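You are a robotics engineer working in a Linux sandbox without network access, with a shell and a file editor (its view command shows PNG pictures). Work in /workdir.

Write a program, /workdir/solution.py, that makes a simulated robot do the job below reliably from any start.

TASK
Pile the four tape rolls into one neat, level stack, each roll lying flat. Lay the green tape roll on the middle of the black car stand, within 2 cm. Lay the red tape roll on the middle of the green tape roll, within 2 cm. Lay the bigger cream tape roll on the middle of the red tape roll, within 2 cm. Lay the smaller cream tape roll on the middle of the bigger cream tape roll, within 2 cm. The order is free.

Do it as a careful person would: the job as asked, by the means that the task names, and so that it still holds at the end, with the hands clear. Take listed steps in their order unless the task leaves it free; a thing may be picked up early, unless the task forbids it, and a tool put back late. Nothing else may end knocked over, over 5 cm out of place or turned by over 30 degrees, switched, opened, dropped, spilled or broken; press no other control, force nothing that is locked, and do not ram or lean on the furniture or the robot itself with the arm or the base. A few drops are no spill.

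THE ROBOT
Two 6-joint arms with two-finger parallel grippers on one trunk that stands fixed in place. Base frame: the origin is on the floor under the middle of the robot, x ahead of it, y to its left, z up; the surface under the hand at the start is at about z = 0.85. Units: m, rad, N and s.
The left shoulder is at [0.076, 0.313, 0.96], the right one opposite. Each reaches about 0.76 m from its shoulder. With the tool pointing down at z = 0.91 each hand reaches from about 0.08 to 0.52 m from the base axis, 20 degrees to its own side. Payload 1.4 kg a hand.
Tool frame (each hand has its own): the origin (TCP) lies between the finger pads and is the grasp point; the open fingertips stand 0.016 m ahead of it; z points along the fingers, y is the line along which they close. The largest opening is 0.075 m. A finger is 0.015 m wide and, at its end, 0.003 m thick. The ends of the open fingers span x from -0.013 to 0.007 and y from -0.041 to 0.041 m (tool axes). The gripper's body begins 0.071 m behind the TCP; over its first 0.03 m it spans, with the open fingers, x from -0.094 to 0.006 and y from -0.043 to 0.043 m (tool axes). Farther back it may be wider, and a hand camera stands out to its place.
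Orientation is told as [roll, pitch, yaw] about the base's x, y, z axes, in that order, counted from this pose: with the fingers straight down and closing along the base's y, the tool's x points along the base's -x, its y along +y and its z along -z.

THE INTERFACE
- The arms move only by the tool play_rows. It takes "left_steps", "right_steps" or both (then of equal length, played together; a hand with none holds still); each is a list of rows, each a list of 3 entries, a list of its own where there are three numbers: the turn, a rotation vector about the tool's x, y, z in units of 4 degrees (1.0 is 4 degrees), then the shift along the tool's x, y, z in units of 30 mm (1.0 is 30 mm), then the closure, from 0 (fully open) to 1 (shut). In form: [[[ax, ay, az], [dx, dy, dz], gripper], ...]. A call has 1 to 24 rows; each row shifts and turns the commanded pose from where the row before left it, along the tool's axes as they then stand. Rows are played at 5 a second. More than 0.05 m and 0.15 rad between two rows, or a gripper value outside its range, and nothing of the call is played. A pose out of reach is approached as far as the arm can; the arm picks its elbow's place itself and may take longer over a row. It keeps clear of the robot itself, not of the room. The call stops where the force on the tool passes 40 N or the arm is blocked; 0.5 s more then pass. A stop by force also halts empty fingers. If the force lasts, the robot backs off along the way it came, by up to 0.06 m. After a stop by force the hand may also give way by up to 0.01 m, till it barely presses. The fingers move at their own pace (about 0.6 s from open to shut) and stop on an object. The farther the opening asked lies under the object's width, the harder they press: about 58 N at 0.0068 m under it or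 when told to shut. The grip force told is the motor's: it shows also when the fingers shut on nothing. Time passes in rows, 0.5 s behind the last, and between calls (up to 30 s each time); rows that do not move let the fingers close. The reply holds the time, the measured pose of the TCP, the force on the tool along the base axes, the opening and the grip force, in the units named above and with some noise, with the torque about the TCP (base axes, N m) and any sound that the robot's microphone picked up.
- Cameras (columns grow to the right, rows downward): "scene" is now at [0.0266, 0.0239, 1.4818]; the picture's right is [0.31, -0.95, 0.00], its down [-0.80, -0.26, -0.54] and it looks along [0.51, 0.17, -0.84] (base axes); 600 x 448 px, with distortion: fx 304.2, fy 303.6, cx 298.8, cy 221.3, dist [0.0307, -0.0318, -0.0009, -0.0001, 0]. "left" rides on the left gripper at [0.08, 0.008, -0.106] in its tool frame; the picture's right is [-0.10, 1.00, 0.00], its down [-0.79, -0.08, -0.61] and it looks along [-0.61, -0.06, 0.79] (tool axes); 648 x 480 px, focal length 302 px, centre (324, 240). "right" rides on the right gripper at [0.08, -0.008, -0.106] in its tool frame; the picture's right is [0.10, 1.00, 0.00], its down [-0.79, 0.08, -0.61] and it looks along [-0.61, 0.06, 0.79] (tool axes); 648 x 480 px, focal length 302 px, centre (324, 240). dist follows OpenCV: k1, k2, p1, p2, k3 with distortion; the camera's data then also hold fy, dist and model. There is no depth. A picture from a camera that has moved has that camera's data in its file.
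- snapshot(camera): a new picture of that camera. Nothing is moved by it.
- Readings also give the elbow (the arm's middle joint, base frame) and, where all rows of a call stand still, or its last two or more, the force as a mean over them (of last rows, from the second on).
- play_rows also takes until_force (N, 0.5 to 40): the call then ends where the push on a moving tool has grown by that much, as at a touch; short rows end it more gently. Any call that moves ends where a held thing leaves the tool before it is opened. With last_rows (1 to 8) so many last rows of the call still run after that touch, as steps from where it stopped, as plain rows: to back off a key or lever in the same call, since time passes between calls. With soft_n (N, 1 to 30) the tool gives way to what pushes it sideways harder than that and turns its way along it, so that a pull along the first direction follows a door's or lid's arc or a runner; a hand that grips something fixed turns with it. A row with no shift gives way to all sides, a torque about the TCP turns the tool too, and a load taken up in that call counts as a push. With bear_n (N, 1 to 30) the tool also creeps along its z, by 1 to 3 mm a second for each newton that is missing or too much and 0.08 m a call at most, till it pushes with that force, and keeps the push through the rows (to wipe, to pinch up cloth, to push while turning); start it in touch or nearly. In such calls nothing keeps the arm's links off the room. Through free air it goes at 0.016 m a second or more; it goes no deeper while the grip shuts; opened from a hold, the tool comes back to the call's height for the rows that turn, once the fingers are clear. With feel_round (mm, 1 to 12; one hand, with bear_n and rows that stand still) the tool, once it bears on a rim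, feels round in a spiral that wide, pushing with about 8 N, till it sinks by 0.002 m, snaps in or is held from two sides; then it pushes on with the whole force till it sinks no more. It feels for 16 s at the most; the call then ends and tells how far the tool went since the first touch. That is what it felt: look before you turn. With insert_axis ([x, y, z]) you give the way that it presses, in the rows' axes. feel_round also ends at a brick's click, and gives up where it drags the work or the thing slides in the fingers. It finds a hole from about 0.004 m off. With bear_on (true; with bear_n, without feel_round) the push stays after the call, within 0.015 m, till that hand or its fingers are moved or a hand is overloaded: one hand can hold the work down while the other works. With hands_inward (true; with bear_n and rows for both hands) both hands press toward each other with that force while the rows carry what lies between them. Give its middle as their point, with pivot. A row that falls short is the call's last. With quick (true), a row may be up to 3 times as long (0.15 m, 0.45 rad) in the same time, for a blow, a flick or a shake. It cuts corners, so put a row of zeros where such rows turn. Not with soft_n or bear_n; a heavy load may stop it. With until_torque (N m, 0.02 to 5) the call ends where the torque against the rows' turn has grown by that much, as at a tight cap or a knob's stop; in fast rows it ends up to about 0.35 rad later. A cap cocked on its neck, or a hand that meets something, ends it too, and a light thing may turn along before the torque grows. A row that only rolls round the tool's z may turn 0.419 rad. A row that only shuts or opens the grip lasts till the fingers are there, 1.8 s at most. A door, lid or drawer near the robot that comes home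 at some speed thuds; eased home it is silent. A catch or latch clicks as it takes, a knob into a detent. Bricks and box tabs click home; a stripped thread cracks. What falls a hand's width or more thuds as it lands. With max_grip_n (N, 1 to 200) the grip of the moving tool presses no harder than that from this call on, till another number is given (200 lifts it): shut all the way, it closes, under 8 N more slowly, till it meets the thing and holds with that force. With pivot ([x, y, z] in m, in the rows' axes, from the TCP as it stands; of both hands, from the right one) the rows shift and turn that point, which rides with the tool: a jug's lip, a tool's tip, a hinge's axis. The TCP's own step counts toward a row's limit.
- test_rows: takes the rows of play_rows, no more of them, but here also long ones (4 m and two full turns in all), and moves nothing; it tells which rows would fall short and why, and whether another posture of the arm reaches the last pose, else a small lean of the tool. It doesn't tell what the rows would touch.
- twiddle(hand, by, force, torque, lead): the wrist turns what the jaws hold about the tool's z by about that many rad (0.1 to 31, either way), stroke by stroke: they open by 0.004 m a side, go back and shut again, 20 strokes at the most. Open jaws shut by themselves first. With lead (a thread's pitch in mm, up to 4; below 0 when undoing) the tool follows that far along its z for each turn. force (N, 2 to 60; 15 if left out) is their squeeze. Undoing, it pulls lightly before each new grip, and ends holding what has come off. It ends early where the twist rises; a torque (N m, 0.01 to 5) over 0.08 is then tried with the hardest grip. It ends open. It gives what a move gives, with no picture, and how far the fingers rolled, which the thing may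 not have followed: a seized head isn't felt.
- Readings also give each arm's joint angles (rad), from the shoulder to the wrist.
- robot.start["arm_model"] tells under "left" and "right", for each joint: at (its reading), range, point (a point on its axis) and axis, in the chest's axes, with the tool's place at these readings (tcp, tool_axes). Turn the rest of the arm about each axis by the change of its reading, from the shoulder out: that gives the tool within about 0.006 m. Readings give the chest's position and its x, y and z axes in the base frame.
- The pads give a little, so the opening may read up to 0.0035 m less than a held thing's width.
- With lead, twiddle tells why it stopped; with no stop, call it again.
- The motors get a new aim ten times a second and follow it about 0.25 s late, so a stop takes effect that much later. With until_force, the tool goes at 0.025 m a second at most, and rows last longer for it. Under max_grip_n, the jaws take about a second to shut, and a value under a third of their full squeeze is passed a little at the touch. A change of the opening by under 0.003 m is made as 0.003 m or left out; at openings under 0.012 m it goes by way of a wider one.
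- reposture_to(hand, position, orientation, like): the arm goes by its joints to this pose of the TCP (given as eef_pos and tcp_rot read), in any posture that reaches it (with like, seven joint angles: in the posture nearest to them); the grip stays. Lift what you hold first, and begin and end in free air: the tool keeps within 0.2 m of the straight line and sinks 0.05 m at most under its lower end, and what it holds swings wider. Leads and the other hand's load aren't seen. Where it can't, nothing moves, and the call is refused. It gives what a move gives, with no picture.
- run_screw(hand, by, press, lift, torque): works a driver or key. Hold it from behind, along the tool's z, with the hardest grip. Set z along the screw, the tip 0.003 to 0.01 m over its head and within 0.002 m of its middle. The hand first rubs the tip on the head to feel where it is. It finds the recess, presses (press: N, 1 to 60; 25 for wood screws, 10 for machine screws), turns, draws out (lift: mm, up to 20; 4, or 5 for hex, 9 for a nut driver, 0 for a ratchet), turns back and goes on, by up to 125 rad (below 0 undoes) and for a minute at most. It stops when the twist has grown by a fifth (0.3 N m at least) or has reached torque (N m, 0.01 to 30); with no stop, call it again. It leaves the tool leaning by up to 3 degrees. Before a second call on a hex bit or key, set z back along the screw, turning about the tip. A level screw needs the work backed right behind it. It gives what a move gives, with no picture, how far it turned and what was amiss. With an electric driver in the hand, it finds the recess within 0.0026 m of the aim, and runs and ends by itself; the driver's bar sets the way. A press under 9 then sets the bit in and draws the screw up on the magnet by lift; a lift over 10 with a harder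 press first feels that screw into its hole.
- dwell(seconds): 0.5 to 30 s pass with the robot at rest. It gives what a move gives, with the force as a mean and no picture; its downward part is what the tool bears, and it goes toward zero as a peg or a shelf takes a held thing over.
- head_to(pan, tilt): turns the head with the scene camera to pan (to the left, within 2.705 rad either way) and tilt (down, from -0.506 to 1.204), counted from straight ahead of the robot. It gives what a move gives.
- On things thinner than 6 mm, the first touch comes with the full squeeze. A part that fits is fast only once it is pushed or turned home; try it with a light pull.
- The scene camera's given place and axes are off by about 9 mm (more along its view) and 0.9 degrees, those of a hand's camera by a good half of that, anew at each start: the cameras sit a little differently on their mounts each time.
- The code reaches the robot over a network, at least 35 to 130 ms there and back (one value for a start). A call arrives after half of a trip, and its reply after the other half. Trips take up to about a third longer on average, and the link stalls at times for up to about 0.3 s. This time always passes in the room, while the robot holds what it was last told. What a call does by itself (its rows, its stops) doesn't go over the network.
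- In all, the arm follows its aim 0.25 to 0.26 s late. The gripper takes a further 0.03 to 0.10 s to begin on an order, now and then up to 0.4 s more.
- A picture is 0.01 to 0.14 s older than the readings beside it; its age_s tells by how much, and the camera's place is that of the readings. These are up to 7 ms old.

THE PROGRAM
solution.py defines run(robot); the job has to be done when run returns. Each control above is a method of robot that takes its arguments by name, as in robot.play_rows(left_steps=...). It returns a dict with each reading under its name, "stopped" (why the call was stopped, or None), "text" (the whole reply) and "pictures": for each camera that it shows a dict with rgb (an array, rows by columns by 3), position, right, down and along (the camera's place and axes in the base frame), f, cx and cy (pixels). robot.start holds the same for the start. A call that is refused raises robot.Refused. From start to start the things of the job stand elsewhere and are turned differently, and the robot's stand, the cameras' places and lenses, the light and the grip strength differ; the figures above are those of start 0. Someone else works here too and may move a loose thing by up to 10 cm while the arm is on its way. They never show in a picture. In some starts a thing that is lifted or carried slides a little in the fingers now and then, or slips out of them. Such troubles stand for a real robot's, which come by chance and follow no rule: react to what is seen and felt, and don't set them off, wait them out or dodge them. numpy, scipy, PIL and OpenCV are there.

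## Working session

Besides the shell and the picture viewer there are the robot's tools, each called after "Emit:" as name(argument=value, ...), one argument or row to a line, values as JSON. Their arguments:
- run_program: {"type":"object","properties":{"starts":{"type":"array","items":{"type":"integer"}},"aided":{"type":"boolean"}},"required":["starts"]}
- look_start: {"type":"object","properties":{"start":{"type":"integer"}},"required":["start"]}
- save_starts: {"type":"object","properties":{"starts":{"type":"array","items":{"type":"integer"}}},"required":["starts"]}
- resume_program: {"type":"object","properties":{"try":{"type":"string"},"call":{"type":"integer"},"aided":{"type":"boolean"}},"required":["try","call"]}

Start 0 reads:
time: 0.0
left_eef_pos: [0.2419, 0.4864, 1.0336]
left_tcp_rot: [0.012, -0.003, 0.004]
left_force: [-0.3, -0.1, 0.0]
left_torque: [0.02, 0.01, 0.05]
left_finger_gap: 0.075
left_grasp_force: 0.1
left_joint angles: [-0.686, 0.089, 0.0, 1.52, 1.524, 1.58, -0.682]
left_elbow: [0.0939, 0.327, 1.2231]
right_eef_pos: [0.3972, -0.3028, 0.8845]
right_tcp_rot: [-0.005, -0.002, 0.0]
right_force: [-0.7, -0.1, 0.5]
right_torque: [0.01, -0.02, -0.02]
right_finger_gap: 0.075
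right_grasp_force: 0.1
right_joint angles: [-0.005, 0.466, 0.0, 1.63, 1.044, 1.576, -0.005]
right_elbow: [0.1991, -0.301, 1.1958]
chest position: [0.0002, -0.0002, 0.9603]
chest axes: [[1.0, 0.0, 0.0], [0.0, 1.0, 0.0], [0.0, 0.0, 1.0]]
head pan, tilt: [0.318, 1.002]
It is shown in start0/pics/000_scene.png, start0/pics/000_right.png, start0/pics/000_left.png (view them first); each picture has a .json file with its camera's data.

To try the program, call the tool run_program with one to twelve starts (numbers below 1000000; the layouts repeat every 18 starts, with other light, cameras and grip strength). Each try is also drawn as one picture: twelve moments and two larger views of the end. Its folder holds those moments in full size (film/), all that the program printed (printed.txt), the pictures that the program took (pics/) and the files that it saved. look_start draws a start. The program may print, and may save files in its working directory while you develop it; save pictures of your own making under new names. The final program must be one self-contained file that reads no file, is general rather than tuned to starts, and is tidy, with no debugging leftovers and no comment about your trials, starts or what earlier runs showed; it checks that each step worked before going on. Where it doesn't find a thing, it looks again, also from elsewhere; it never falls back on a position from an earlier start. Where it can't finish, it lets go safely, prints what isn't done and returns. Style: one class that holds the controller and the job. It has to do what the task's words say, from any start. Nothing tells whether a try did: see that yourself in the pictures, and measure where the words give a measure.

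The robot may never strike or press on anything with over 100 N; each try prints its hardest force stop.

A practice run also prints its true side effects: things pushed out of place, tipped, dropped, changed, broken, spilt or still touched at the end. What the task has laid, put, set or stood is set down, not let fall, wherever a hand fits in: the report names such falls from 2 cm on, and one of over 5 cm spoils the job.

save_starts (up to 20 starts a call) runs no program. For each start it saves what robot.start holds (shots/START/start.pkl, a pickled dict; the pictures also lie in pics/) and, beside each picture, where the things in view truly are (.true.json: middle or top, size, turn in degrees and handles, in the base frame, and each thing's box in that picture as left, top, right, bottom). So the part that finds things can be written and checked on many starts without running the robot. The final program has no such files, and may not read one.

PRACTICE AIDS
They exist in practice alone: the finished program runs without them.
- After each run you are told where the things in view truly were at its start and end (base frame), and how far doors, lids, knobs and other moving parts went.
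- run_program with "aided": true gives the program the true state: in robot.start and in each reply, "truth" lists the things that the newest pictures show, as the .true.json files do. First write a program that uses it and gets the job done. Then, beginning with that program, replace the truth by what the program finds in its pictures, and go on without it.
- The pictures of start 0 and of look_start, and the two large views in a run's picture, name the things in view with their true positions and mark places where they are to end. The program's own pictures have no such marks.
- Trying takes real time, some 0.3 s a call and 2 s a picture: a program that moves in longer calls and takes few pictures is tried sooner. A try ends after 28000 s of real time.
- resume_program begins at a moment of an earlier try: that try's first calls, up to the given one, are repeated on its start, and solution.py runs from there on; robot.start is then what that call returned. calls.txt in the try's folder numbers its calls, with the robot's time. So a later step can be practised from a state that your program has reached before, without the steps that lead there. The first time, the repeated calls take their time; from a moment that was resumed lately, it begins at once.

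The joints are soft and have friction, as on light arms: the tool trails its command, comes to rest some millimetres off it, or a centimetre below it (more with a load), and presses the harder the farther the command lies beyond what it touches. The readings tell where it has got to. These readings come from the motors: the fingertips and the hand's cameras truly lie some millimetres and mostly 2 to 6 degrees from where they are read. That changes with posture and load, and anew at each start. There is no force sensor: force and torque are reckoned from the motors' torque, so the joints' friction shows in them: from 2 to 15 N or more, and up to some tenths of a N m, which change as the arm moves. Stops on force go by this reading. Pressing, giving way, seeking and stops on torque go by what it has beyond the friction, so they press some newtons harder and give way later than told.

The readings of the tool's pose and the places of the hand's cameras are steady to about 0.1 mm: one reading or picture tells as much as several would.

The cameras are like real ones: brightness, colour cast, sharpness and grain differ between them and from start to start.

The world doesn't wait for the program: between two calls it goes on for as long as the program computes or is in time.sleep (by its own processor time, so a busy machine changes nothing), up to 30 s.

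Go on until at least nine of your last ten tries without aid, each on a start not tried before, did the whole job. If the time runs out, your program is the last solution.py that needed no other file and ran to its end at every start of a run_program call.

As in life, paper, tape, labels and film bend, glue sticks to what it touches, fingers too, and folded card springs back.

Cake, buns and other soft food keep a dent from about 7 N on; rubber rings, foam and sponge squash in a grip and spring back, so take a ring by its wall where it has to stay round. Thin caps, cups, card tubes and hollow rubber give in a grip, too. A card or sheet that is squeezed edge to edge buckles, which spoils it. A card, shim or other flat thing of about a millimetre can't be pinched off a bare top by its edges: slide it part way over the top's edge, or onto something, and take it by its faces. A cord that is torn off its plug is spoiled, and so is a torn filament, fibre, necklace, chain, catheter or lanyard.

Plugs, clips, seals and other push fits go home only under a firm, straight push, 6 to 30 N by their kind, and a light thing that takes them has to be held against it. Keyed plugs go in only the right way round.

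```bash
cd /workdir; ls -laR . | head -50; cat start0/pics/*.json; nproc; free -g; python3 -c "import cv2, scipy, numpy; print(cv2.__version__, scipy.__version__, numpy.__version__)"
```

```text
.:
total 16
drwxr-xr-x  4 agent agent 4096 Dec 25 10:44 .
drwxr-xr-x 22 root  root  4096 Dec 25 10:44 ..
drwxr-xr-x  2 agent agent 4096 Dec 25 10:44 pics
drwxr-xr-x  3 agent agent 4096 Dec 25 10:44 start0

./pics:
total 8
drwxr-xr-x 2 agent agent 4096 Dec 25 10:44 .
drwxr-xr-x 4 agent agent 4096 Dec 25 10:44 ..

./start0:
total 12
drwxr-xr-x 3 agent agent 4096 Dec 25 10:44 .
drwxr-xr-x 4 agent agent 4096 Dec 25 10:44 ..
drwxr-xr-x 2 agent agent 4096 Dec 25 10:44 pics

./start0/pics:
total 1120
drwxr-xr-x 2 agent agent   4096 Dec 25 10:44 .
drwxr-xr-x 3 agent agent   4096 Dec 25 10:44 ..
-rw-r--r-- 1 agent agent    197 Jan  1  1970 000_left.json
-rw-r--r-- 1 agent agent 407242 Jan  1  1970 000_left.png
-rw-r--r-- 1 agent agent    198 Jan  1  1970 000_right.json
-rw-r--r-- 1 agent agent 314580 Jan  1  1970 000_right.png
-rw-r--r-- 1 agent agent    276 Jan  1  1970 000_scene.json
-rw-r--r-- 1 agent agent 398731 Jan  1  1970 000_scene.png
{"position": [0.1618, 0.4912, 1.14], "right": [0.0943, 0.9955, 0.0135], "down": [0.7859, -0.0828, 0.6128], "along": [0.6111, -0.0472, -0.7901], "f": 301.7, "cx": 324.0, "cy": 240.0, "age_s": 0.094}{"position": [0.3172, -0.3106, 0.992], "right": [-0.0983, 0.9952, -0.0052], "down": [0.7864, 0.0809, 0.6124], "along": [0.6099, 0.056, -0.7905], "f": 301.7, "cx": 324.0, "cy": 240.0, "age_s": 0.114}{"position": [0.0266, 0.0239, 1.4818], "right": [0.3124, -0.95, 0.0], "down": [-0.8003, -0.2632, -0.5387], "along": [0.5117, 0.1683, -0.8425], "f": 304.2, "cx": 298.8, "cy": 221.3, "fy": 303.6, "dist": [0.0307, -0.0318, -0.0009, -0.0001, 0], "model": "radial",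 "age_s": 0.121}2
               total        used        free      shared  buff/cache   available
Mem:               3           0           3           0           0           3
Swap:              0           0           0
4.12.0 1.16.1 2.3.5
```

View /workdir/start0/pics/000_scene.png

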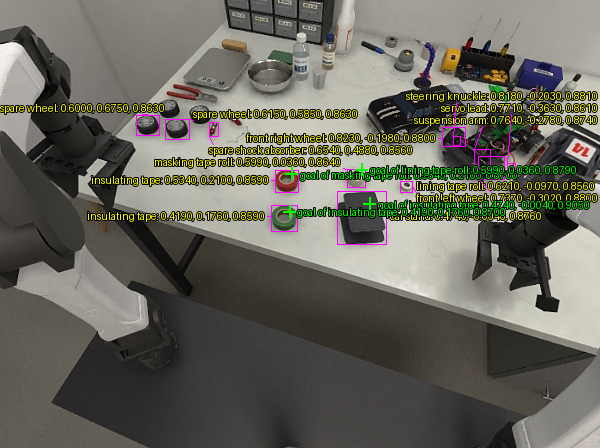

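View /workdir/start0/pics/000_right.png

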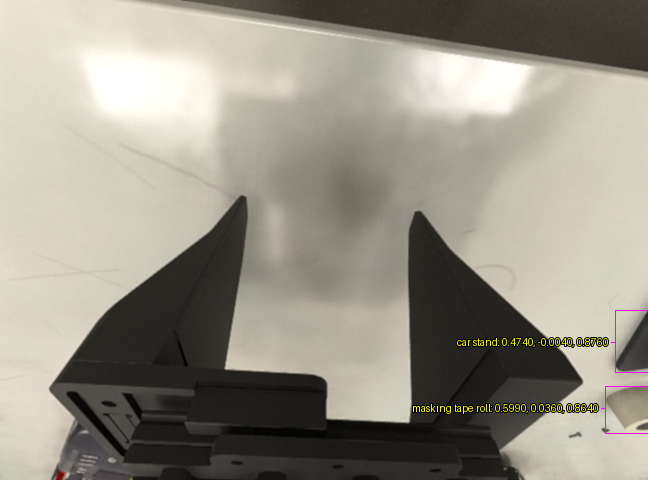

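View /workdir/start0/pics/000_left.png

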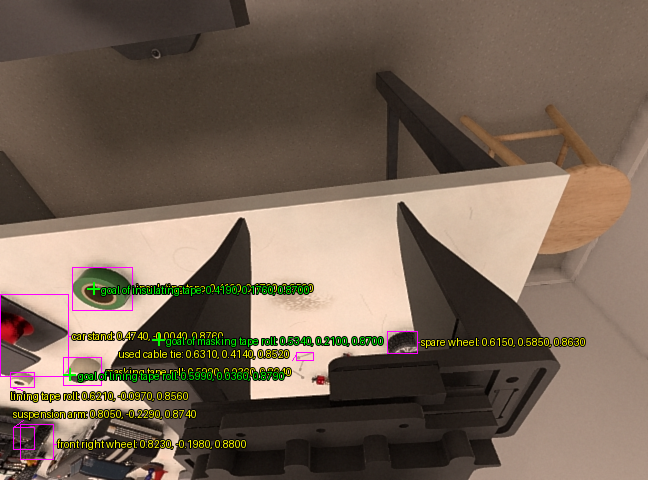

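Emit:
save_starts(
  starts=[0,1,2,3,4,5,6,7,8,9,10,11,12,13,14,15,16,17],
)

```text
shots/0: start.pkl, pics/000_scene.true.json, pics/000_right.true.json, pics/000_left.true.json
shots/1: start.pkl, pics/000_scene.true.json, pics/000_right.true.json, pics/000_left.true.json
shots/2: start.pkl, pics/000_scene.true.json, pics/000_right.true.json, pics/000_left.true.json
shots/3: start.pkl, pics/000_scene.true.json, pics/000_right.true.json, pics/000_left.true.json
shots/4: start.pkl, pics/000_scene.true.json, pics/000_right.true.json, pics/000_left.true.json
shots/5: start.pkl, pics/000_scene.true.json, pics/000_right.true.json, pics/000_left.true.json
shots/6: start.pkl, pics/000_scene.true.json, pics/000_right.true.json, pics/000_left.true.json
shots/7: start.pkl, pics/000_scene.true.json, pics/000_right.true.json, pics/000_left.true.json
shots/8: start.pkl, pics/000_scene.true.json, pics/000_right.true.json, pics/000_left.true.json
shots/9: start.pkl, pics/000_scene.true.json, pics/000_right.true.json, pics/000_left.true.json
shots/10: start.pkl, pics/000_scene.true.json, pics/000_right.true.json, pics/000_left.true.json
shots/11: start.pkl, pics/000_scene.true.json, pics/000_right.true.json, pics/000_left.true.json
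shots/12: start.pkl, pics/000_scene.true.json, pics/000_right.true.json, pics/000_left.true.json
shots/13: start.pkl, pics/000_scene.true.json, pics/000_right.true.json, pics/000_left.true.json
shots/14: start.pkl, pics/000_scene.true.json, pics/000_right.true.json, pics/000_left.true.json
shots/15: start.pkl, pics/000_scene.true.json, pics/000_right.true.json, pics/000_left.true.json
shots/16: start.pkl, pics/000_scene.true.json, pics/000_right.true.json, pics/000_left.true.json
shots/17: start.pkl, pics/000_scene.true.json, pics/000_right.true.json, pics/000_left.true.json
```

```bash
cd /workdir; ls shots/0 shots/0/pics; cat shots/0/pics/000_scene.true.json; python3 -c "
import pickle
d=pickle.load(open('shots/0/start.pkl','rb'))
for k,v in d.items():
    if k=='pictures':
        for c,p in v.items(): print(c,{a:(b.shape if a=='rgb' else b) for a,b in p.items()})
    else: print(k,repr(v))
"
```

```text
shots/0:
pics
start.pkl

shots/0/pics:
000_left.json
000_left.png
000_left.true.json
000_right.json
000_right.png
000_right.true.json
000_scene.json
000_scene.png
000_scene.true.json
{"time_s": 0.0, "things": [{"name": "insulating tape", "centre": [0.419, 0.176, 0.859], "size": [0.062, 0.062, 0.019], "yaw": 130.0, "tilt": 0, "foot_top_z": [0.85, 0.869], "box": [271, 205, 297, 231]}, {"name": "car stand", "centre": [0.474, -0.004, 0.876], "size": [0.124, 0.096, 0.052], "yaw": 24.0, "tilt": 0, "foot_top_z": [0.85, 0.902], "box": [337, 191, 386, 244]}, {"name": "insulating tape", "centre": [0.534, 0.21, 0.859], "size": [0.062, 0.062, 0.019], "yaw": -52.0, "tilt": 0, "foot_top_z": [0.85, 0.869], "box": [275, 170, 298, 192]}, {"name": "masking tape roll", "centre": [0.599, 0.036, 0.864], "size": [0.042, 0.04, 0.028], "yaw": 51.0, "tilt": 0, "foot_top_z": [0.85, 0.878], "box":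 [347, 169, 365, 187]}, {"name": "lining tape roll", "centre": [0.621, -0.097, 0.856], "size": [0.028, 0.027, 0.013], "yaw": 148.0, "tilt": 0, "foot_top_z": [0.85, 0.863], "box": [400, 181, 412, 192]}, {"name": "front left wheel", "centre": [0.737, -0.302, 0.88], "moves": "turns", "axis": [-0.63, -0.77, 0.0], "pivot": [0.737, -0.302, 0.88], "now": -0.0, "shut_open": [0.0, 360.0], "box": [478, 156, 504, 179]}, {"name": "suspension arm", "centre": [0.764, -0.278, 0.874], "moves": "turns", "axis": [-0.77, 0.63, 0.0], "pivot": [0.772, -0.26, 0.88], "now": -0.0, "shut_open": [0.0, 7.0], "box": [474, 149, 490, 168]}, {"name": "servo lead", "centre": [0.771, -0.363, 0.861], "moves": "turns", "axis": [0.63, 0.77, 0.0], "pivot": [0.776, -0.361, 0.881], "now": -0.0, "shut_open": [0.0, 50.0], "box": [507, 163, 515, 172]}, {"name": "suspension arm", "centre": [0.805, -0.229, 0.874], "moves": "turns", "axis": [0.77, -0.63, 0.0], "pivot": [0.788, -0.24, 0.88], "now": -0.0, "shut_open": [0.0, 7.0]}, {"name": "spare wheel", "centre": [0.615, 0.585, 0.863], "size": [0.061, 0.061, 0.026], "yaw": -50.0, "tilt": 0, "foot_top_z": [0.85, 0.876], "box": [165, 119, 189, 139]}, {"name": "steering knuckle", "centre": [0.818, -0.203, 0.881], "moves": "turns", "axis": [0.0, 0.0, 1.0], "pivot": [0.816, -0.211, 0.88], "now": 0.0, "shut_open": [0.0, 16.0], "box": [453, 136, 460, 145]}, {"name": "front right wheel", "centre": [0.823, -0.198, 0.88], "moves": "turns", "axis": [-0.63, -0.77, 0.0], "pivot": [0.823, -0.198, 0.88], "now": 0.0, "shut_open": [0.0, 360.0], "box": [442, 127, 465, 146]}, {"name": "used cable tie", "centre": [0.631, 0.414, 0.852], "size": [0.031, 0.005, 0.004], "yaw": -70.0, "tilt": 0, "foot_top_z": [0.85, 0.854]}, {"name": "spare wheel", "centre": [0.6, 0.675, 0.863], "size": [0.061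, 0.061, 0.026], "yaw": -90.0, "tilt": 0, "foot_top_z": [0.85, 0.876], "box": [136, 115, 159, 135]}, {"name": "spare shock absorber", "centre": [0.654, 0.488, 0.856], "size": [0.014, 0.054, 0.014], "yaw": -78.0, "tilt": 22, "foot_top_z": [0.847, 0.866], "box": [209, 122, 218, 136]}]}stopped None
text 'time: 0.0\nleft_eef_pos: [0.2419, 0.4864, 1.0336]\nleft_tcp_rot: [0.012, -0.003, 0.004]\nleft_force: [-0.3, -0.1, 0.0]\nleft_torque: [0.02, 0.01, 0.05]\nleft_finger_gap: 0.075\nleft_grasp_force: 0.1\nleft_joint angles: [-0.686, 0.089, 0.0, 1.52, 1.524, 1.58, -0.682]\nleft_elbow: [0.0939, 0.327, 1.2231]\nright_eef_pos: [0.3972, -0.3028, 0.8845]\nright_tcp_rot: [-0.005, -0.002, 0.0]\nright_force: [-0.7, -0.1, 0.5]\nright_torque: [0.01, -0.02, -0.02]\nright_finger_gap: 0.075\nright_grasp_force: 0.1\nright_joint angles: [-0.005, 0.466, 0.0, 1.63, 1.044, 1.576, -0.005]\nright_elbow: [0.1991, -0.301, 1.1958]\nchest position: [0.0002, -0.0002, 0.9603]\nchest axes: [[1.0, 0.0, 0.0], [0.0, 1.0, 0.0], [0.0, 0.0, 1.0]]\nhead pan, tilt: [0.318, 1.002]'
time 0.0
left_eef_pos [0.2419, 0.4864, 1.0336]
left_tcp_rot [0.012, -0.003, 0.004]
left_force [-0.3, -0.1, 0.0]
left_torque [0.02, 0.01, 0.05]
left_finger_gap 0.075
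left_grasp_force 0.1
left_joint angles [-0.686, 0.089, 0.0, 1.52, 1.524, 1.58, -0.682]
left_elbow [0.0939, 0.327, 1.2231]
right_eef_pos [0.3972, -0.3028, 0.8845]
right_tcp_rot [-0.005, -0.002, 0.0]
right_force [-0.7, -0.1, 0.5]
right_torque [0.01, -0.02, -0.02]
right_finger_gap 0.075
right_grasp_force 0.1
right_joint angles [-0.005, 0.466, 0.0, 1.63, 1.044, 1.576, -0.005]
right_elbow [0.1991, -0.301, 1.1958]
chest position [0.0002, -0.0002, 0.9603]
chest axes [[1.0, 0.0, 0.0], [0.0, 1.0, 0.0], [0.0, 0.0, 1.0]]
head pan, tilt [0.318, 1.002]
scene {'position': array([0.0266, 0.0239, 1.4818]), 'right': array([ 0.3124, -0.95  ,  0.    ]), 'down': array([-0.8003, -0.2632, -0.5387]), 'along': array([ 0.5117,  0.1683, -0.8425]), 'f': 304.2, 'cx': 298.8, 'cy': 221.3, 'fy': 303.6, 'dist': array([ 0.0307, -0.0318, -0.0009, -0.0001,  0.    ]), 'model': 'radial', 'age_s': 0.121, 'rgb': (448, 600, 3)}
right {'position': array([ 0.3172, -0.3106,  0.992 ]), 'right': array([-0.0983,  0.9952, -0.0052]), 'down': array([0.7864, 0.0809, 0.6124]), 'along': array([ 0.6099,  0.056 , -0.7905]), 'f': 301.7, 'cx': 324.0, 'cy': 240.0, 'age_s': 0.114, 'rgb': (480, 648, 3)}
left {'position': array([0.1618, 0.4912, 1.14  ]), 'right': array([0.0943, 0.9955, 0.0135]), 'down': array([ 0.7859, -0.0828,  0.6128]), 'along': array([ 0.6111, -0.0472, -0.7901]), 'f': 301.7, 'cx': 324.0, 'cy': 240.0, 'age_s': 0.094, 'rgb': (480, 648, 3)}
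arm_model {'left': {'at': [-0.68522, 0.08831, 0.0, 1.51931, 1.52332, 1.57882, -0.68207], 'range': [[-2.58309, 3.01942], [-1.53589, 2.05949], [0.0, 0.0], [0.03491, 3.05433], [-1.53589, 1.53589], [0.03491, 3.10669], [-2.05949, 2.05949]], 'point': [[0.06, 0.3, -0.0409], [0.0755, 0.3126, 0.0], [0.0755, 0.3126, 0.0], [0.0935, 0.3274, 0.263], [0.2848, 0.4837, 0.3139], [0.316, 0.5092, 0.2403], [0.2855, 0.4847, 0.2046]], 'axis': [[0.0, 0.0, -1.0], [-0.6329, 0.7742, 0.0], [0.0, 0.0, 0.0], [-0.6329, 0.7742, 0.0], [-0.6329, 0.7742, 0.0], [0.7742, 0.6329, 0.0107], [-0.0032, -0.0131, 0.9999]], 'slides': [False, False, False, False, False, False, False], 'tcp': [0.2419, 0.4863, 0.0735], 'tool_axes': [[-1.0, -0.0032, -0.0032], [-0.0032, 0.9999, 0.0131], [0.0032, 0.0131, -0.9999]]}, 'right': {'at': [-0.00489, 0.46635, 0.0, 1.62961, 1.04371, 1.57638, -0.00541], 'range': [[-2.58309, 3.01942], [-1.53589, 2.05949], [0.0, 0.0], [0.03491, 3.05433], [-1.53589, 1.53589], [0.03491, 3.10669], [-2.05949, 2.05949]], 'point': [[0.06, -0.3, -0.0409], [0.08, -0.3001, 0.0], [0.08, -0.3001, 0.0], [0.1987, -0.3007, 0.2358], [0.4408, -0.3019, 0.1649], [0.4804, -0.3021, 0.091], [0.441, -0.3021, 0.0556]], 'axis': [[0.0, 0.0, 1.0], [0.0049, 1.0, 0.0], [0.0, 0.0, 0.0], [0.0049, 1.0, 0.0], [0.0049, 1.0, 0.0], [-1.0, 0.0049, -0.0019], [0.0019, -0.0055, -1.0]], 'slides': [False, False, False, False, False, False, False], 'tcp': [0.3972, -0.3028, -0.0755], 'tool_axes': [[-1.0, -0.0005, -0.0019], [-0.0005, 1.0, -0.0055], [0.0019, -0.0055, -1.0]]}}
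```

```bash
cd /workdir; cat > tools_list.py <<'E'
import json,pickle,glob,sys
import numpy as np
for s in sorted(int(p.split('/')[1]) for p in glob.glob('shots/*')):
    d=pickle.load(open(f'shots/{s}/start.pkl','rb'))
    T={}
    for c in ['scene','left','right']:
        for t in json.load(open(f'shots/{s}/pics/000_{c}.true.json'))['things']:
            if 'tape' in t['name'] or 'stand' in t['name']:
                T[(t['name'],tuple(t['centre']))]=t
    print(s,'head',d['head pan, tilt'],'L',d['left_eef_pos'],'R',d['right_eef_pos'],'chest',d['chest position'],d['scene' if 0 else 'pictures']['scene']['position'])
    for k,t in sorted(T.items()): print('    ',t['name'],t['centre'],t['size'],t['yaw'],t['tilt'],t['foot_top_z'])
E
python3 tools_list.py
python3 -c "
import cv2,numpy as np
for k in range(3):
    ims=[cv2.imread(f'shots/{s}/pics/000_scene.png') for s in range(6*k,6*k+6)]
    cv2.imwrite(f'/tmp/m{k}.png',np.vstack([np.hstack(ims[:3]),np.hstack(ims[3:])]))
"
```

```text
0 head [0.318, 1.002] L [0.2419, 0.4864, 1.0336] R [0.3972, -0.3028, 0.8845] chest [0.0002, -0.0002, 0.9603] [0.0266 0.0239 1.4818]
     car stand [0.474, -0.004, 0.876] [0.124, 0.096, 0.052] 24.0 0 [0.85, 0.902]
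     insulating tape [0.419, 0.176, 0.859] [0.062, 0.062, 0.019] 130.0 0 [0.85, 0.869]
     insulating tape [0.534, 0.21, 0.859] [0.062, 0.062, 0.019] -52.0 0 [0.85, 0.869]
     lining tape roll [0.621, -0.097, 0.856] [0.028, 0.027, 0.013] 148.0 0 [0.85, 0.863]
     masking tape roll [0.599, 0.036, 0.864] [0.042, 0.04, 0.028] 51.0 0 [0.85, 0.878]
1 head [0.265, 1.108] L [0.397, 0.2974, 0.8847] R [0.3976, -0.3029, 0.8839] chest [0.0002, -0.0002, 0.9599] [0.0198 0.0178 1.4741]
     car stand [0.4, -0.109, 0.876] [0.124, 0.096, 0.052] -130.0 0 [0.85, 0.902]
     insulating tape [0.378, 0.114, 0.859] [0.062, 0.062, 0.019] -102.0 0 [0.85, 0.869]
     insulating tape [0.529, 0.133, 0.859] [0.062, 0.062, 0.019] 45.0 0 [0.85, 0.869]
     lining tape roll [0.58, -0.059, 0.856] [0.028, 0.027, 0.013] 85.0 0 [0.85, 0.863]
     masking tape roll [0.599, 0.04, 0.864] [0.042, 0.04, 0.028] -129.0 0 [0.85, 0.878]
2 head [-0.154, 0.892] L [0.244, 0.4752, 1.0326] R [0.3978, -0.3001, 0.8844] chest [-0.0003, 0.0001, 0.9599] [ 0.0371 -0.0128  1.4907]
     car stand [0.455, 0.006, 0.876] [0.124, 0.096, 0.052] 166.0 0 [0.85, 0.902]
     insulating tape [0.417, 0.166, 0.859] [0.062, 0.062, 0.019] 71.0 0 [0.85, 0.869]
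     insulating tape [0.515, 0.193, 0.859] [0.062, 0.062, 0.019] -80.0 0 [0.85, 0.869]
     lining tape roll [0.599, -0.116, 0.856] [0.028, 0.027, 0.013] 48.0 0 [0.85, 0.863]
     masking tape roll [0.623, -0.03, 0.864] [0.042, 0.04, 0.028] -3.0 0 [0.85, 0.878]
3 head [0.342, 1.005] L [0.2977, 0.2582, 1.0337] R [0.3968, -0.3003, 0.8847] chest [-0.0002, -0.0, 0.9599] [0.0258 0.0255 1.4817]
     car stand [0.37, 0.056, 0.876] [0.124, 0.096, 0.052] 130.0 0 [0.85, 0.902]
     insulating tape [0.452, 0.253, 0.859] [0.062, 0.062, 0.019] 152.0 0 [0.85, 0.869]
     insulating tape [0.543, 0.217, 0.859] [0.062, 0.062, 0.019] 86.0 0 [0.85, 0.869]
     lining tape roll [0.625, -0.006, 0.856] [0.028, 0.027, 0.013] -92.0 0 [0.85, 0.863]
     masking tape roll [0.568, 0.026, 0.864] [0.042, 0.04, 0.028] 176.0 0 [0.85, 0.878]
4 head [0.209, 1.051] L [0.2703, 0.195, 1.034] R [0.3971, -0.3027, 0.8845] chest [0.0001, -0.0001, 0.9601] [0.0251 0.0151 1.4782]
     car stand [0.462, -0.018, 0.876] [0.124, 0.096, 0.052] 117.0 0 [0.85, 0.902]
     insulating tape [0.462, 0.159, 0.859] [0.062, 0.062, 0.019] 50.0 0 [0.85, 0.869]
     insulating tape [0.573, 0.205, 0.859] [0.062, 0.062, 0.019] 77.0 0 [0.85, 0.869]
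     lining tape roll [0.689, -0.095, 0.856] [0.028, 0.027, 0.013] -161.0 0 [0.85, 0.863]
     masking tape roll [0.707, 0.125, 0.864] [0.042, 0.04, 0.028] -22.0 0 [0.85, 0.878]
5 head [0.199, 0.906] L [0.3062, 0.3, 1.0332] R [0.2401, -0.1294, 1.0344] chest [0.0, 0.0, 0.9599] [0.0354 0.0165 1.4896]
     car stand [0.378, -0.099, 0.876] [0.124, 0.096, 0.052] 79.0 0 [0.85, 0.902]
     insulating tape [0.381, 0.04, 0.859] [0.062, 0.062, 0.019] 130.0 0 [0.85, 0.869]
     insulating tape [0.598, 0.076, 0.859] [0.062, 0.062, 0.019] 172.0 0 [0.85, 0.869]
     lining tape roll [0.643, -0.173, 0.856] [0.028, 0.027, 0.013] 72.0 0 [0.85, 0.863]
     masking tape roll [0.636, -0.102, 0.864] [0.042, 0.04, 0.028] 112.0 0 [0.85, 0.878]
6 head [-0.394, 0.915] L [0.3061, 0.3025, 1.0324] R [0.248, -0.1166, 1.0339] chest [0.0001, -0.0001, 0.96] [ 0.0301 -0.0317  1.4888]
     car stand [0.338, -0.126, 0.876] [0.124, 0.096, 0.052] 144.0 0 [0.85, 0.902]
     insulating tape [0.384, 0.059, 0.859] [0.062, 0.062, 0.019] -174.0 0 [0.85, 0.869]
     insulating tape [0.527, 0.082, 0.859] [0.062, 0.062, 0.019] 162.0 0 [0.85, 0.869]
     lining tape roll [0.686, -0.151, 0.856] [0.028, 0.027, 0.013] 156.0 0 [0.85, 0.863]
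     masking tape roll [0.622, 0.022, 0.864] [0.042, 0.04, 0.028] 115.0 0 [0.85, 0.878]
7 head [-0.051, 0.935] L [0.2737, 0.192, 1.0339] R [0.3982, -0.3001, 0.8847] chest [0.0001, 0.0, 0.96] [ 0.035  -0.0041  1.4871]
     car stand [0.494, -0.036, 0.876] [0.124, 0.096, 0.052] 83.0 0 [0.85, 0.902]
     insulating tape [0.444, 0.179, 0.859] [0.062, 0.062, 0.019] -178.0 0 [0.85, 0.869]
     insulating tape [0.586, 0.223, 0.859] [0.062, 0.062, 0.019] -22.0 0 [0.85, 0.869]
     lining tape roll [0.646, -0.06, 0.856] [0.028, 0.027, 0.013] -42.0 0 [0.85, 0.863]
     masking tape roll [0.681, 0.149, 0.864] [0.042, 0.04, 0.028] 70.0 0 [0.85, 0.878]
8 head [-0.038, 0.998] L [0.31, 0.2448, 1.033] R [0.398, -0.3013, 0.8844] chest [0.0, 0.0001, 0.9601] [ 0.0307 -0.0029  1.4822]
     car stand [0.341, -0.052, 0.876] [0.124, 0.096, 0.052] 126.0 0 [0.85, 0.902]
     insulating tape [0.401, 0.208, 0.859] [0.062, 0.062, 0.019] 129.0 0 [0.85, 0.869]
     insulating tape [0.544, 0.236, 0.859] [0.062, 0.062, 0.019] -10.0 0 [0.85, 0.869]
     lining tape roll [0.553, 0.078, 0.856] [0.028, 0.027, 0.013] 81.0 0 [0.85, 0.863]
     masking tape roll [0.623, 0.169, 0.864] [0.042, 0.04, 0.028] 44.0 0 [0.85, 0.878]
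9 head [0.141, 1.112] L [0.3965, 0.2994, 0.8847] R [0.3974, -0.3001, 0.8847] chest [0.0001, -0.0001, 0.96] [0.0212 0.0096 1.4739]
     car stand [0.382, -0.134, 0.876] [0.124, 0.096, 0.052] 100.0 0 [0.85, 0.902]
     insulating tape [0.33, 0.12, 0.859] [0.062, 0.062, 0.019] -51.0 0 [0.85, 0.869]
     insulating tape [0.517, 0.11, 0.859] [0.062, 0.062, 0.019] 158.0 0 [0.85, 0.869]
     lining tape roll [0.594, -0.012, 0.856] [0.028, 0.027, 0.013] 176.0 0 [0.85, 0.863]
     masking tape roll [0.659, -0.07, 0.864] [0.042, 0.04, 0.028] -41.0 0 [0.85, 0.878]
10 head [-0.07, 1.033] L [0.3053, 0.3019, 1.0326] R [0.2786, -0.182, 1.0334] chest [0.0, -0.0001, 0.9602] [ 0.0279 -0.0051  1.4795]
     car stand [0.435, -0.178, 0.876] [0.124, 0.096, 0.052] 71.0 0 [0.85, 0.902]
     insulating tape [0.372, 0.03, 0.859] [0.062, 0.062, 0.019] -93.0 0 [0.85, 0.869]
     insulating tape [0.576, 0.098, 0.859] [0.062, 0.062, 0.019] -79.0 0 [0.85, 0.869]
     lining tape roll [0.649, -0.17, 0.856] [0.028, 0.027, 0.013] -131.0 0 [0.85, 0.863]
     masking tape roll [0.598, -0.026, 0.864] [0.042, 0.04, 0.028] 110.0 0 [0.85, 0.878]
11 head [0.028, 1.025] L [0.3055, 0.2998, 1.0319] R [0.2454, -0.1217, 1.0333] chest [-0.0, -0.0, 0.96] [0.0287 0.0021 1.4801]
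     car stand [0.495, -0.162, 0.876] [0.124, 0.096, 0.052] 168.0 0 [0.85, 0.902]
     insulating tape [0.385, 0.1, 0.859] [0.062, 0.062, 0.019] 23.0 0 [0.85, 0.869]
     insulating tape [0.568, 0.132, 0.859] [0.062, 0.062, 0.019] -95.0 0 [0.85, 0.869]
     lining tape roll [0.618, -0.003, 0.856] [0.028, 0.027, 0.013] -82.0 0 [0.85, 0.863]
     masking tape roll [0.6, -0.071, 0.864] [0.042, 0.04, 0.028] 174.0 0 [0.85, 0.878]
12 head [-0.11, 1.012] L [0.2338, 0.4891, 1.0339] R [0.3998, -0.3006, 0.8887] chest [-0.0, -0.0002, 0.9598] [ 0.0292 -0.0084  1.481 ]
     car stand [0.417, -0.097, 0.876] [0.124, 0.096, 0.052] 156.0 0 [0.85, 0.902]
     insulating tape [0.438, 0.201, 0.859] [0.062, 0.062, 0.019] -177.0 0 [0.85, 0.869]
     insulating tape [0.544, 0.201, 0.859] [0.062, 0.062, 0.019] 11.0 0 [0.85, 0.869]
     lining tape roll [0.621, -0.007, 0.856] [0.028, 0.027, 0.013] -12.0 0 [0.85, 0.863]
     masking tape roll [0.582, 0.087, 0.864] [0.042, 0.04, 0.028] -127.0 0 [0.85, 0.878]
13 head [-0.157, 0.885] L [0.2429, 0.4808, 1.0299] R [0.3977, -0.3001, 0.8839] chest [0.0001, -0.0001, 0.9602] [ 0.0374 -0.0132  1.4913]
     car stand [0.334, -0.048, 0.876] [0.124, 0.096, 0.052] -113.0 0 [0.85, 0.902]
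     insulating tape [0.391, 0.133, 0.859] [0.062, 0.062, 0.019] 91.0 0 [0.85, 0.869]
     insulating tape [0.483, 0.162, 0.859] [0.062, 0.062, 0.019] -143.0 0 [0.85, 0.869]
     lining tape roll [0.574, -0.113, 0.856] [0.028, 0.027, 0.013] 66.0 0 [0.85, 0.863]
     masking tape roll [0.667, 0.127, 0.864] [0.042, 0.04, 0.028] -176.0 0 [0.85, 0.878]
14 head [0.237, 1.077] L [0.2788, 0.1854, 1.0336] R [0.3943, -0.303, 0.8851] chest [-0.0, -0.0, 0.96] [0.0228 0.0167 1.4764]
     car stand [0.479, -0.048, 0.876] [0.124, 0.096, 0.052] 93.0 0 [0.85, 0.902]
     insulating tape [0.476, 0.16, 0.859] [0.062, 0.062, 0.019] 9.0 0 [0.85, 0.869]
     insulating tape [0.59, 0.207, 0.859] [0.062, 0.062, 0.019] -16.0 0 [0.85, 0.869]
     lining tape roll [0.709, -0.086, 0.856] [0.028, 0.027, 0.013] -17.0 0 [0.85, 0.863]
     masking tape roll [0.669, 0.219, 0.864] [0.042, 0.04, 0.028] 148.0 0 [0.85, 0.878]
15 head [0.201, 0.846] L [0.286, 0.1711, 1.0335] R [0.3934, -0.3024, 0.8845] chest [-0.0001, -0.0001, 0.96] [0.0391 0.0174 1.4945]
     car stand [0.412, -0.06, 0.876] [0.124, 0.096, 0.052] -61.0 0 [0.85, 0.902]
     insulating tape [0.363, 0.072, 0.859] [0.062, 0.062, 0.019] -155.0 0 [0.85, 0.869]
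     insulating tape [0.546, 0.194, 0.859] [0.062, 0.062, 0.019] 142.0 0 [0.85, 0.869]
     lining tape roll [0.693, -0.134, 0.856] [0.028, 0.027, 0.013] -12.0 0 [0.85, 0.863]
     masking tape roll [0.658, 0.044, 0.864] [0.042, 0.04, 0.028] 62.0 0 [0.85, 0.878]
16 head [0.089, 0.88] L [0.3057, 0.2999, 1.0324] R [0.2459, -0.117, 1.0336] chest [-0.0001, -0.0, 0.9601] [0.0384 0.0076 1.4917]
     car stand [0.368, -0.057, 0.876] [0.124, 0.096, 0.052] 163.0 0 [0.85, 0.902]
     insulating tape [0.407, 0.128, 0.859] [0.062, 0.062, 0.019] -65.0 0 [0.85, 0.869]
     insulating tape [0.534, 0.178, 0.859] [0.062, 0.062, 0.019] -1.0 0 [0.85, 0.869]
     lining tape roll [0.657, -0.161, 0.856] [0.028, 0.027, 0.013] 58.0 0 [0.85, 0.863]
     masking tape roll [0.556, 0.042, 0.864] [0.042, 0.04, 0.028] -83.0 0 [0.85, 0.878]
17 head [-0.051, 0.977] L [0.3069, 0.2504, 1.0331] R [0.3955, -0.3028, 0.8841] chest [-0.0001, 0.0001, 0.96] [ 0.0321 -0.004   1.4837]
     car stand [0.434, 0.021, 0.876] [0.124, 0.096, 0.052] 162.0 0 [0.85, 0.902]
     insulating tape [0.417, 0.208, 0.859] [0.062, 0.062, 0.019] -127.0 0 [0.85, 0.869]
     insulating tape [0.573, 0.176, 0.859] [0.062, 0.062, 0.019] -96.0 0 [0.85, 0.869]
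     lining tape roll [0.678, -0.047, 0.856] [0.028, 0.027, 0.013] -128.0 0 [0.85, 0.863]
     masking tape roll [0.686, 0.15, 0.864] [0.042, 0.04, 0.028] -158.0 0 [0.85, 0.878]
```

View /tmp/m0.png

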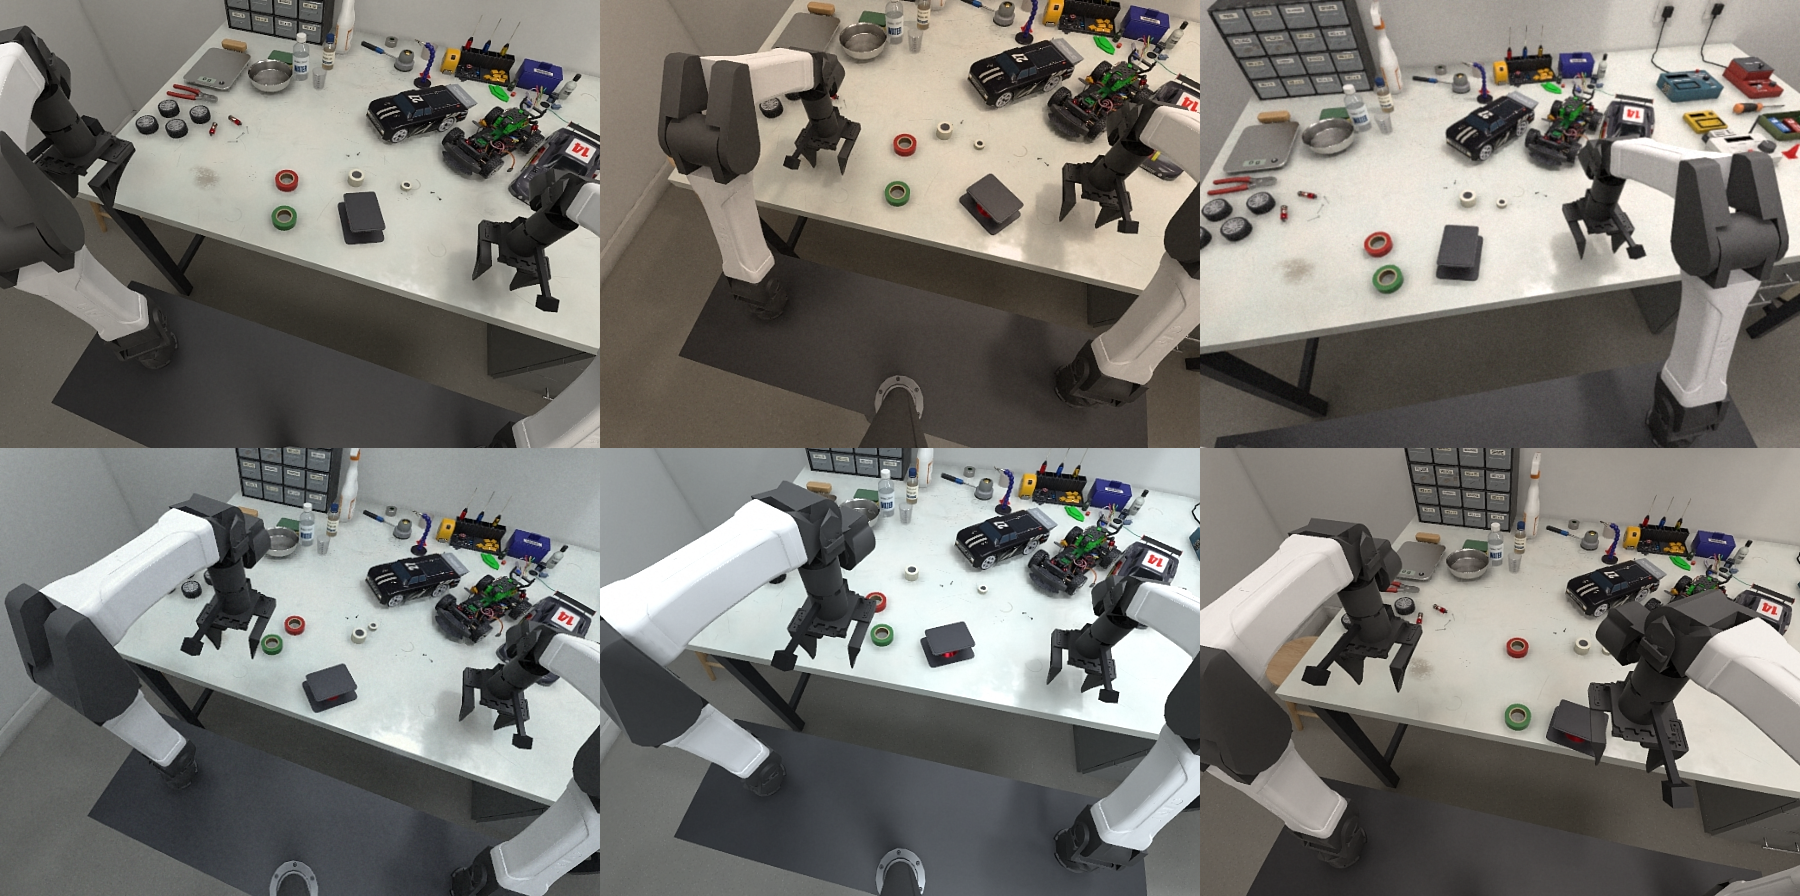

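View /tmp/m1.png

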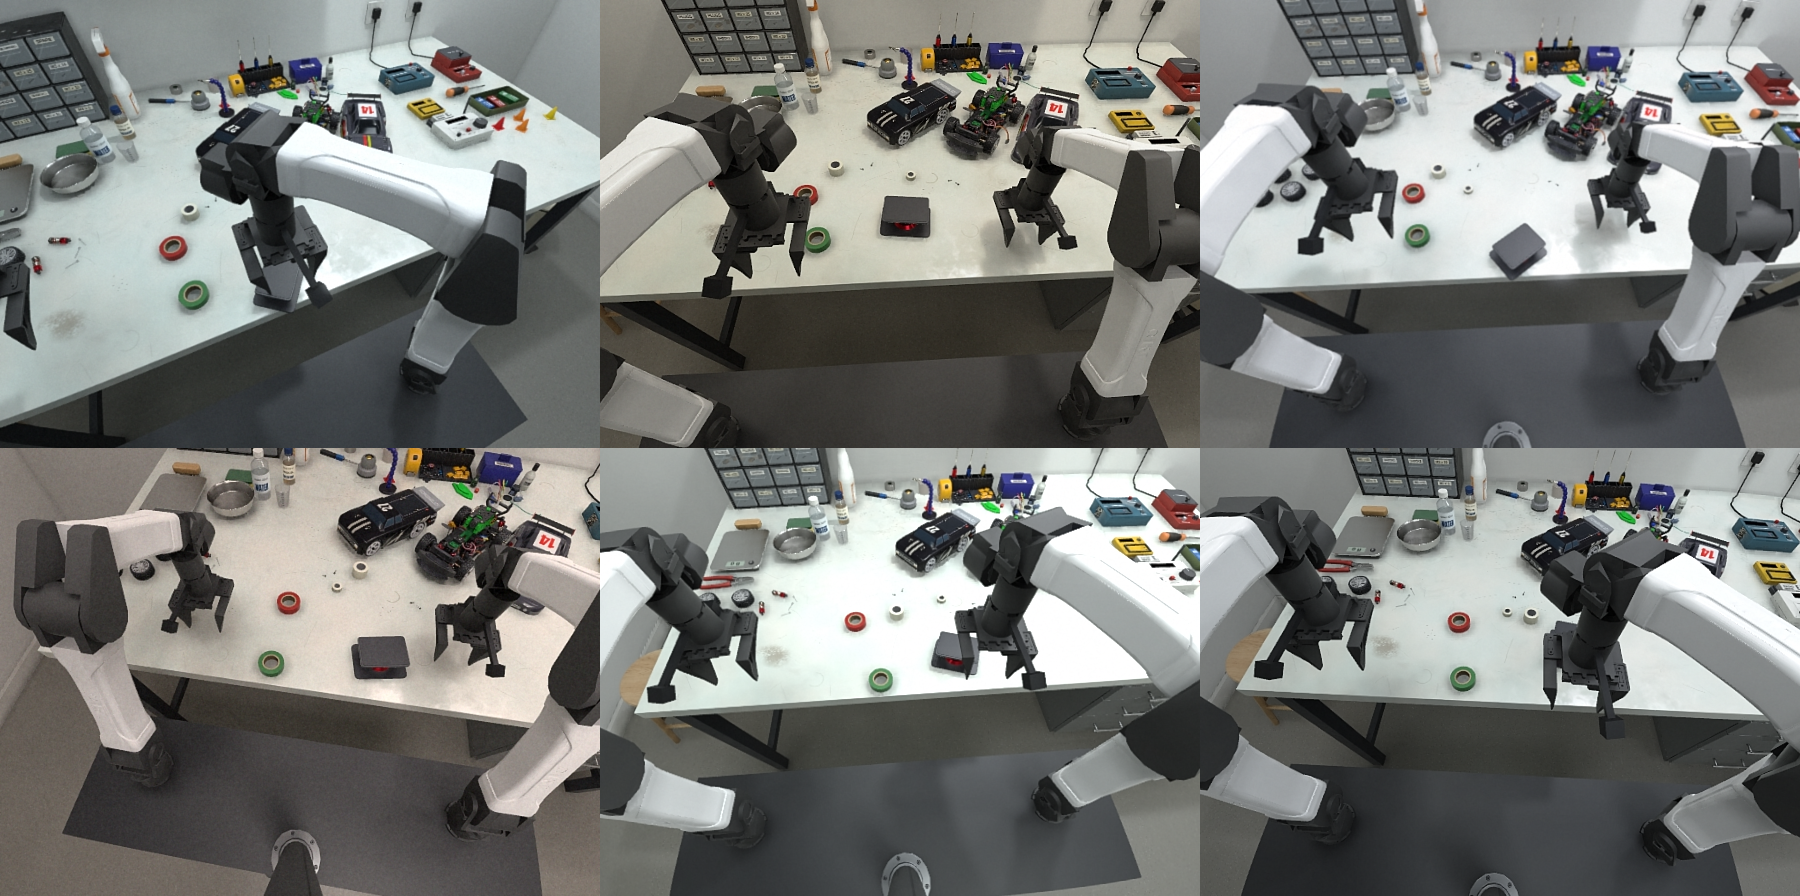

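View /tmp/m2.png

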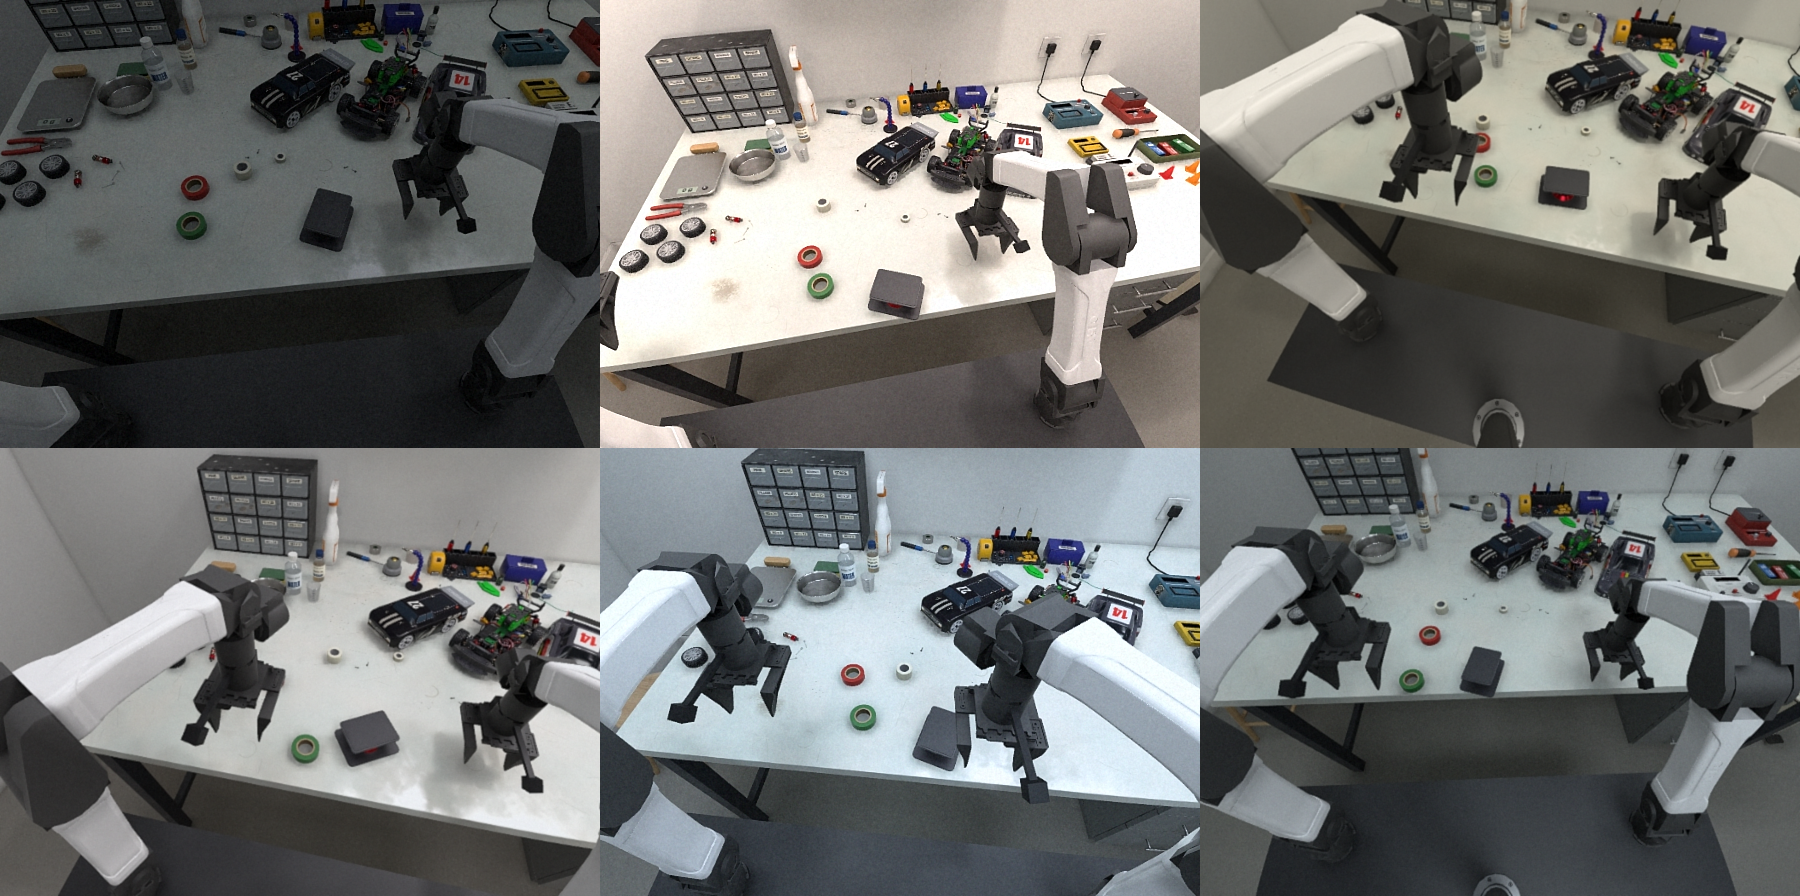

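```bash
cd /workdir; python3 -c "
import cv2,numpy as np
a=cv2.imread('shots/0/pics/000_scene.png')[140:260,250:430]
b=cv2.imread('shots/4/pics/000_scene.png')[110:230,250:430]
cv2.imwrite('/tmp/z.png',np.hstack([cv2.resize(x,None,fx=5,fy=5,interpolation=cv2.INTER_CUBIC) for x in (a,b)]))
ims=[cv2.imread(f'shots/{s}/pics/000_{c}.png') for s,c in [(4,'left'),(15,'left'),(5,'right'),(11,'right'),(10,'right'),(14,'left')]]
cv2.imwrite(f'/tmp/h.png',np.vstack([np.hstack(ims[:3]),np.hstack(ims[3:])]))
"
```

```text
(no output)
```

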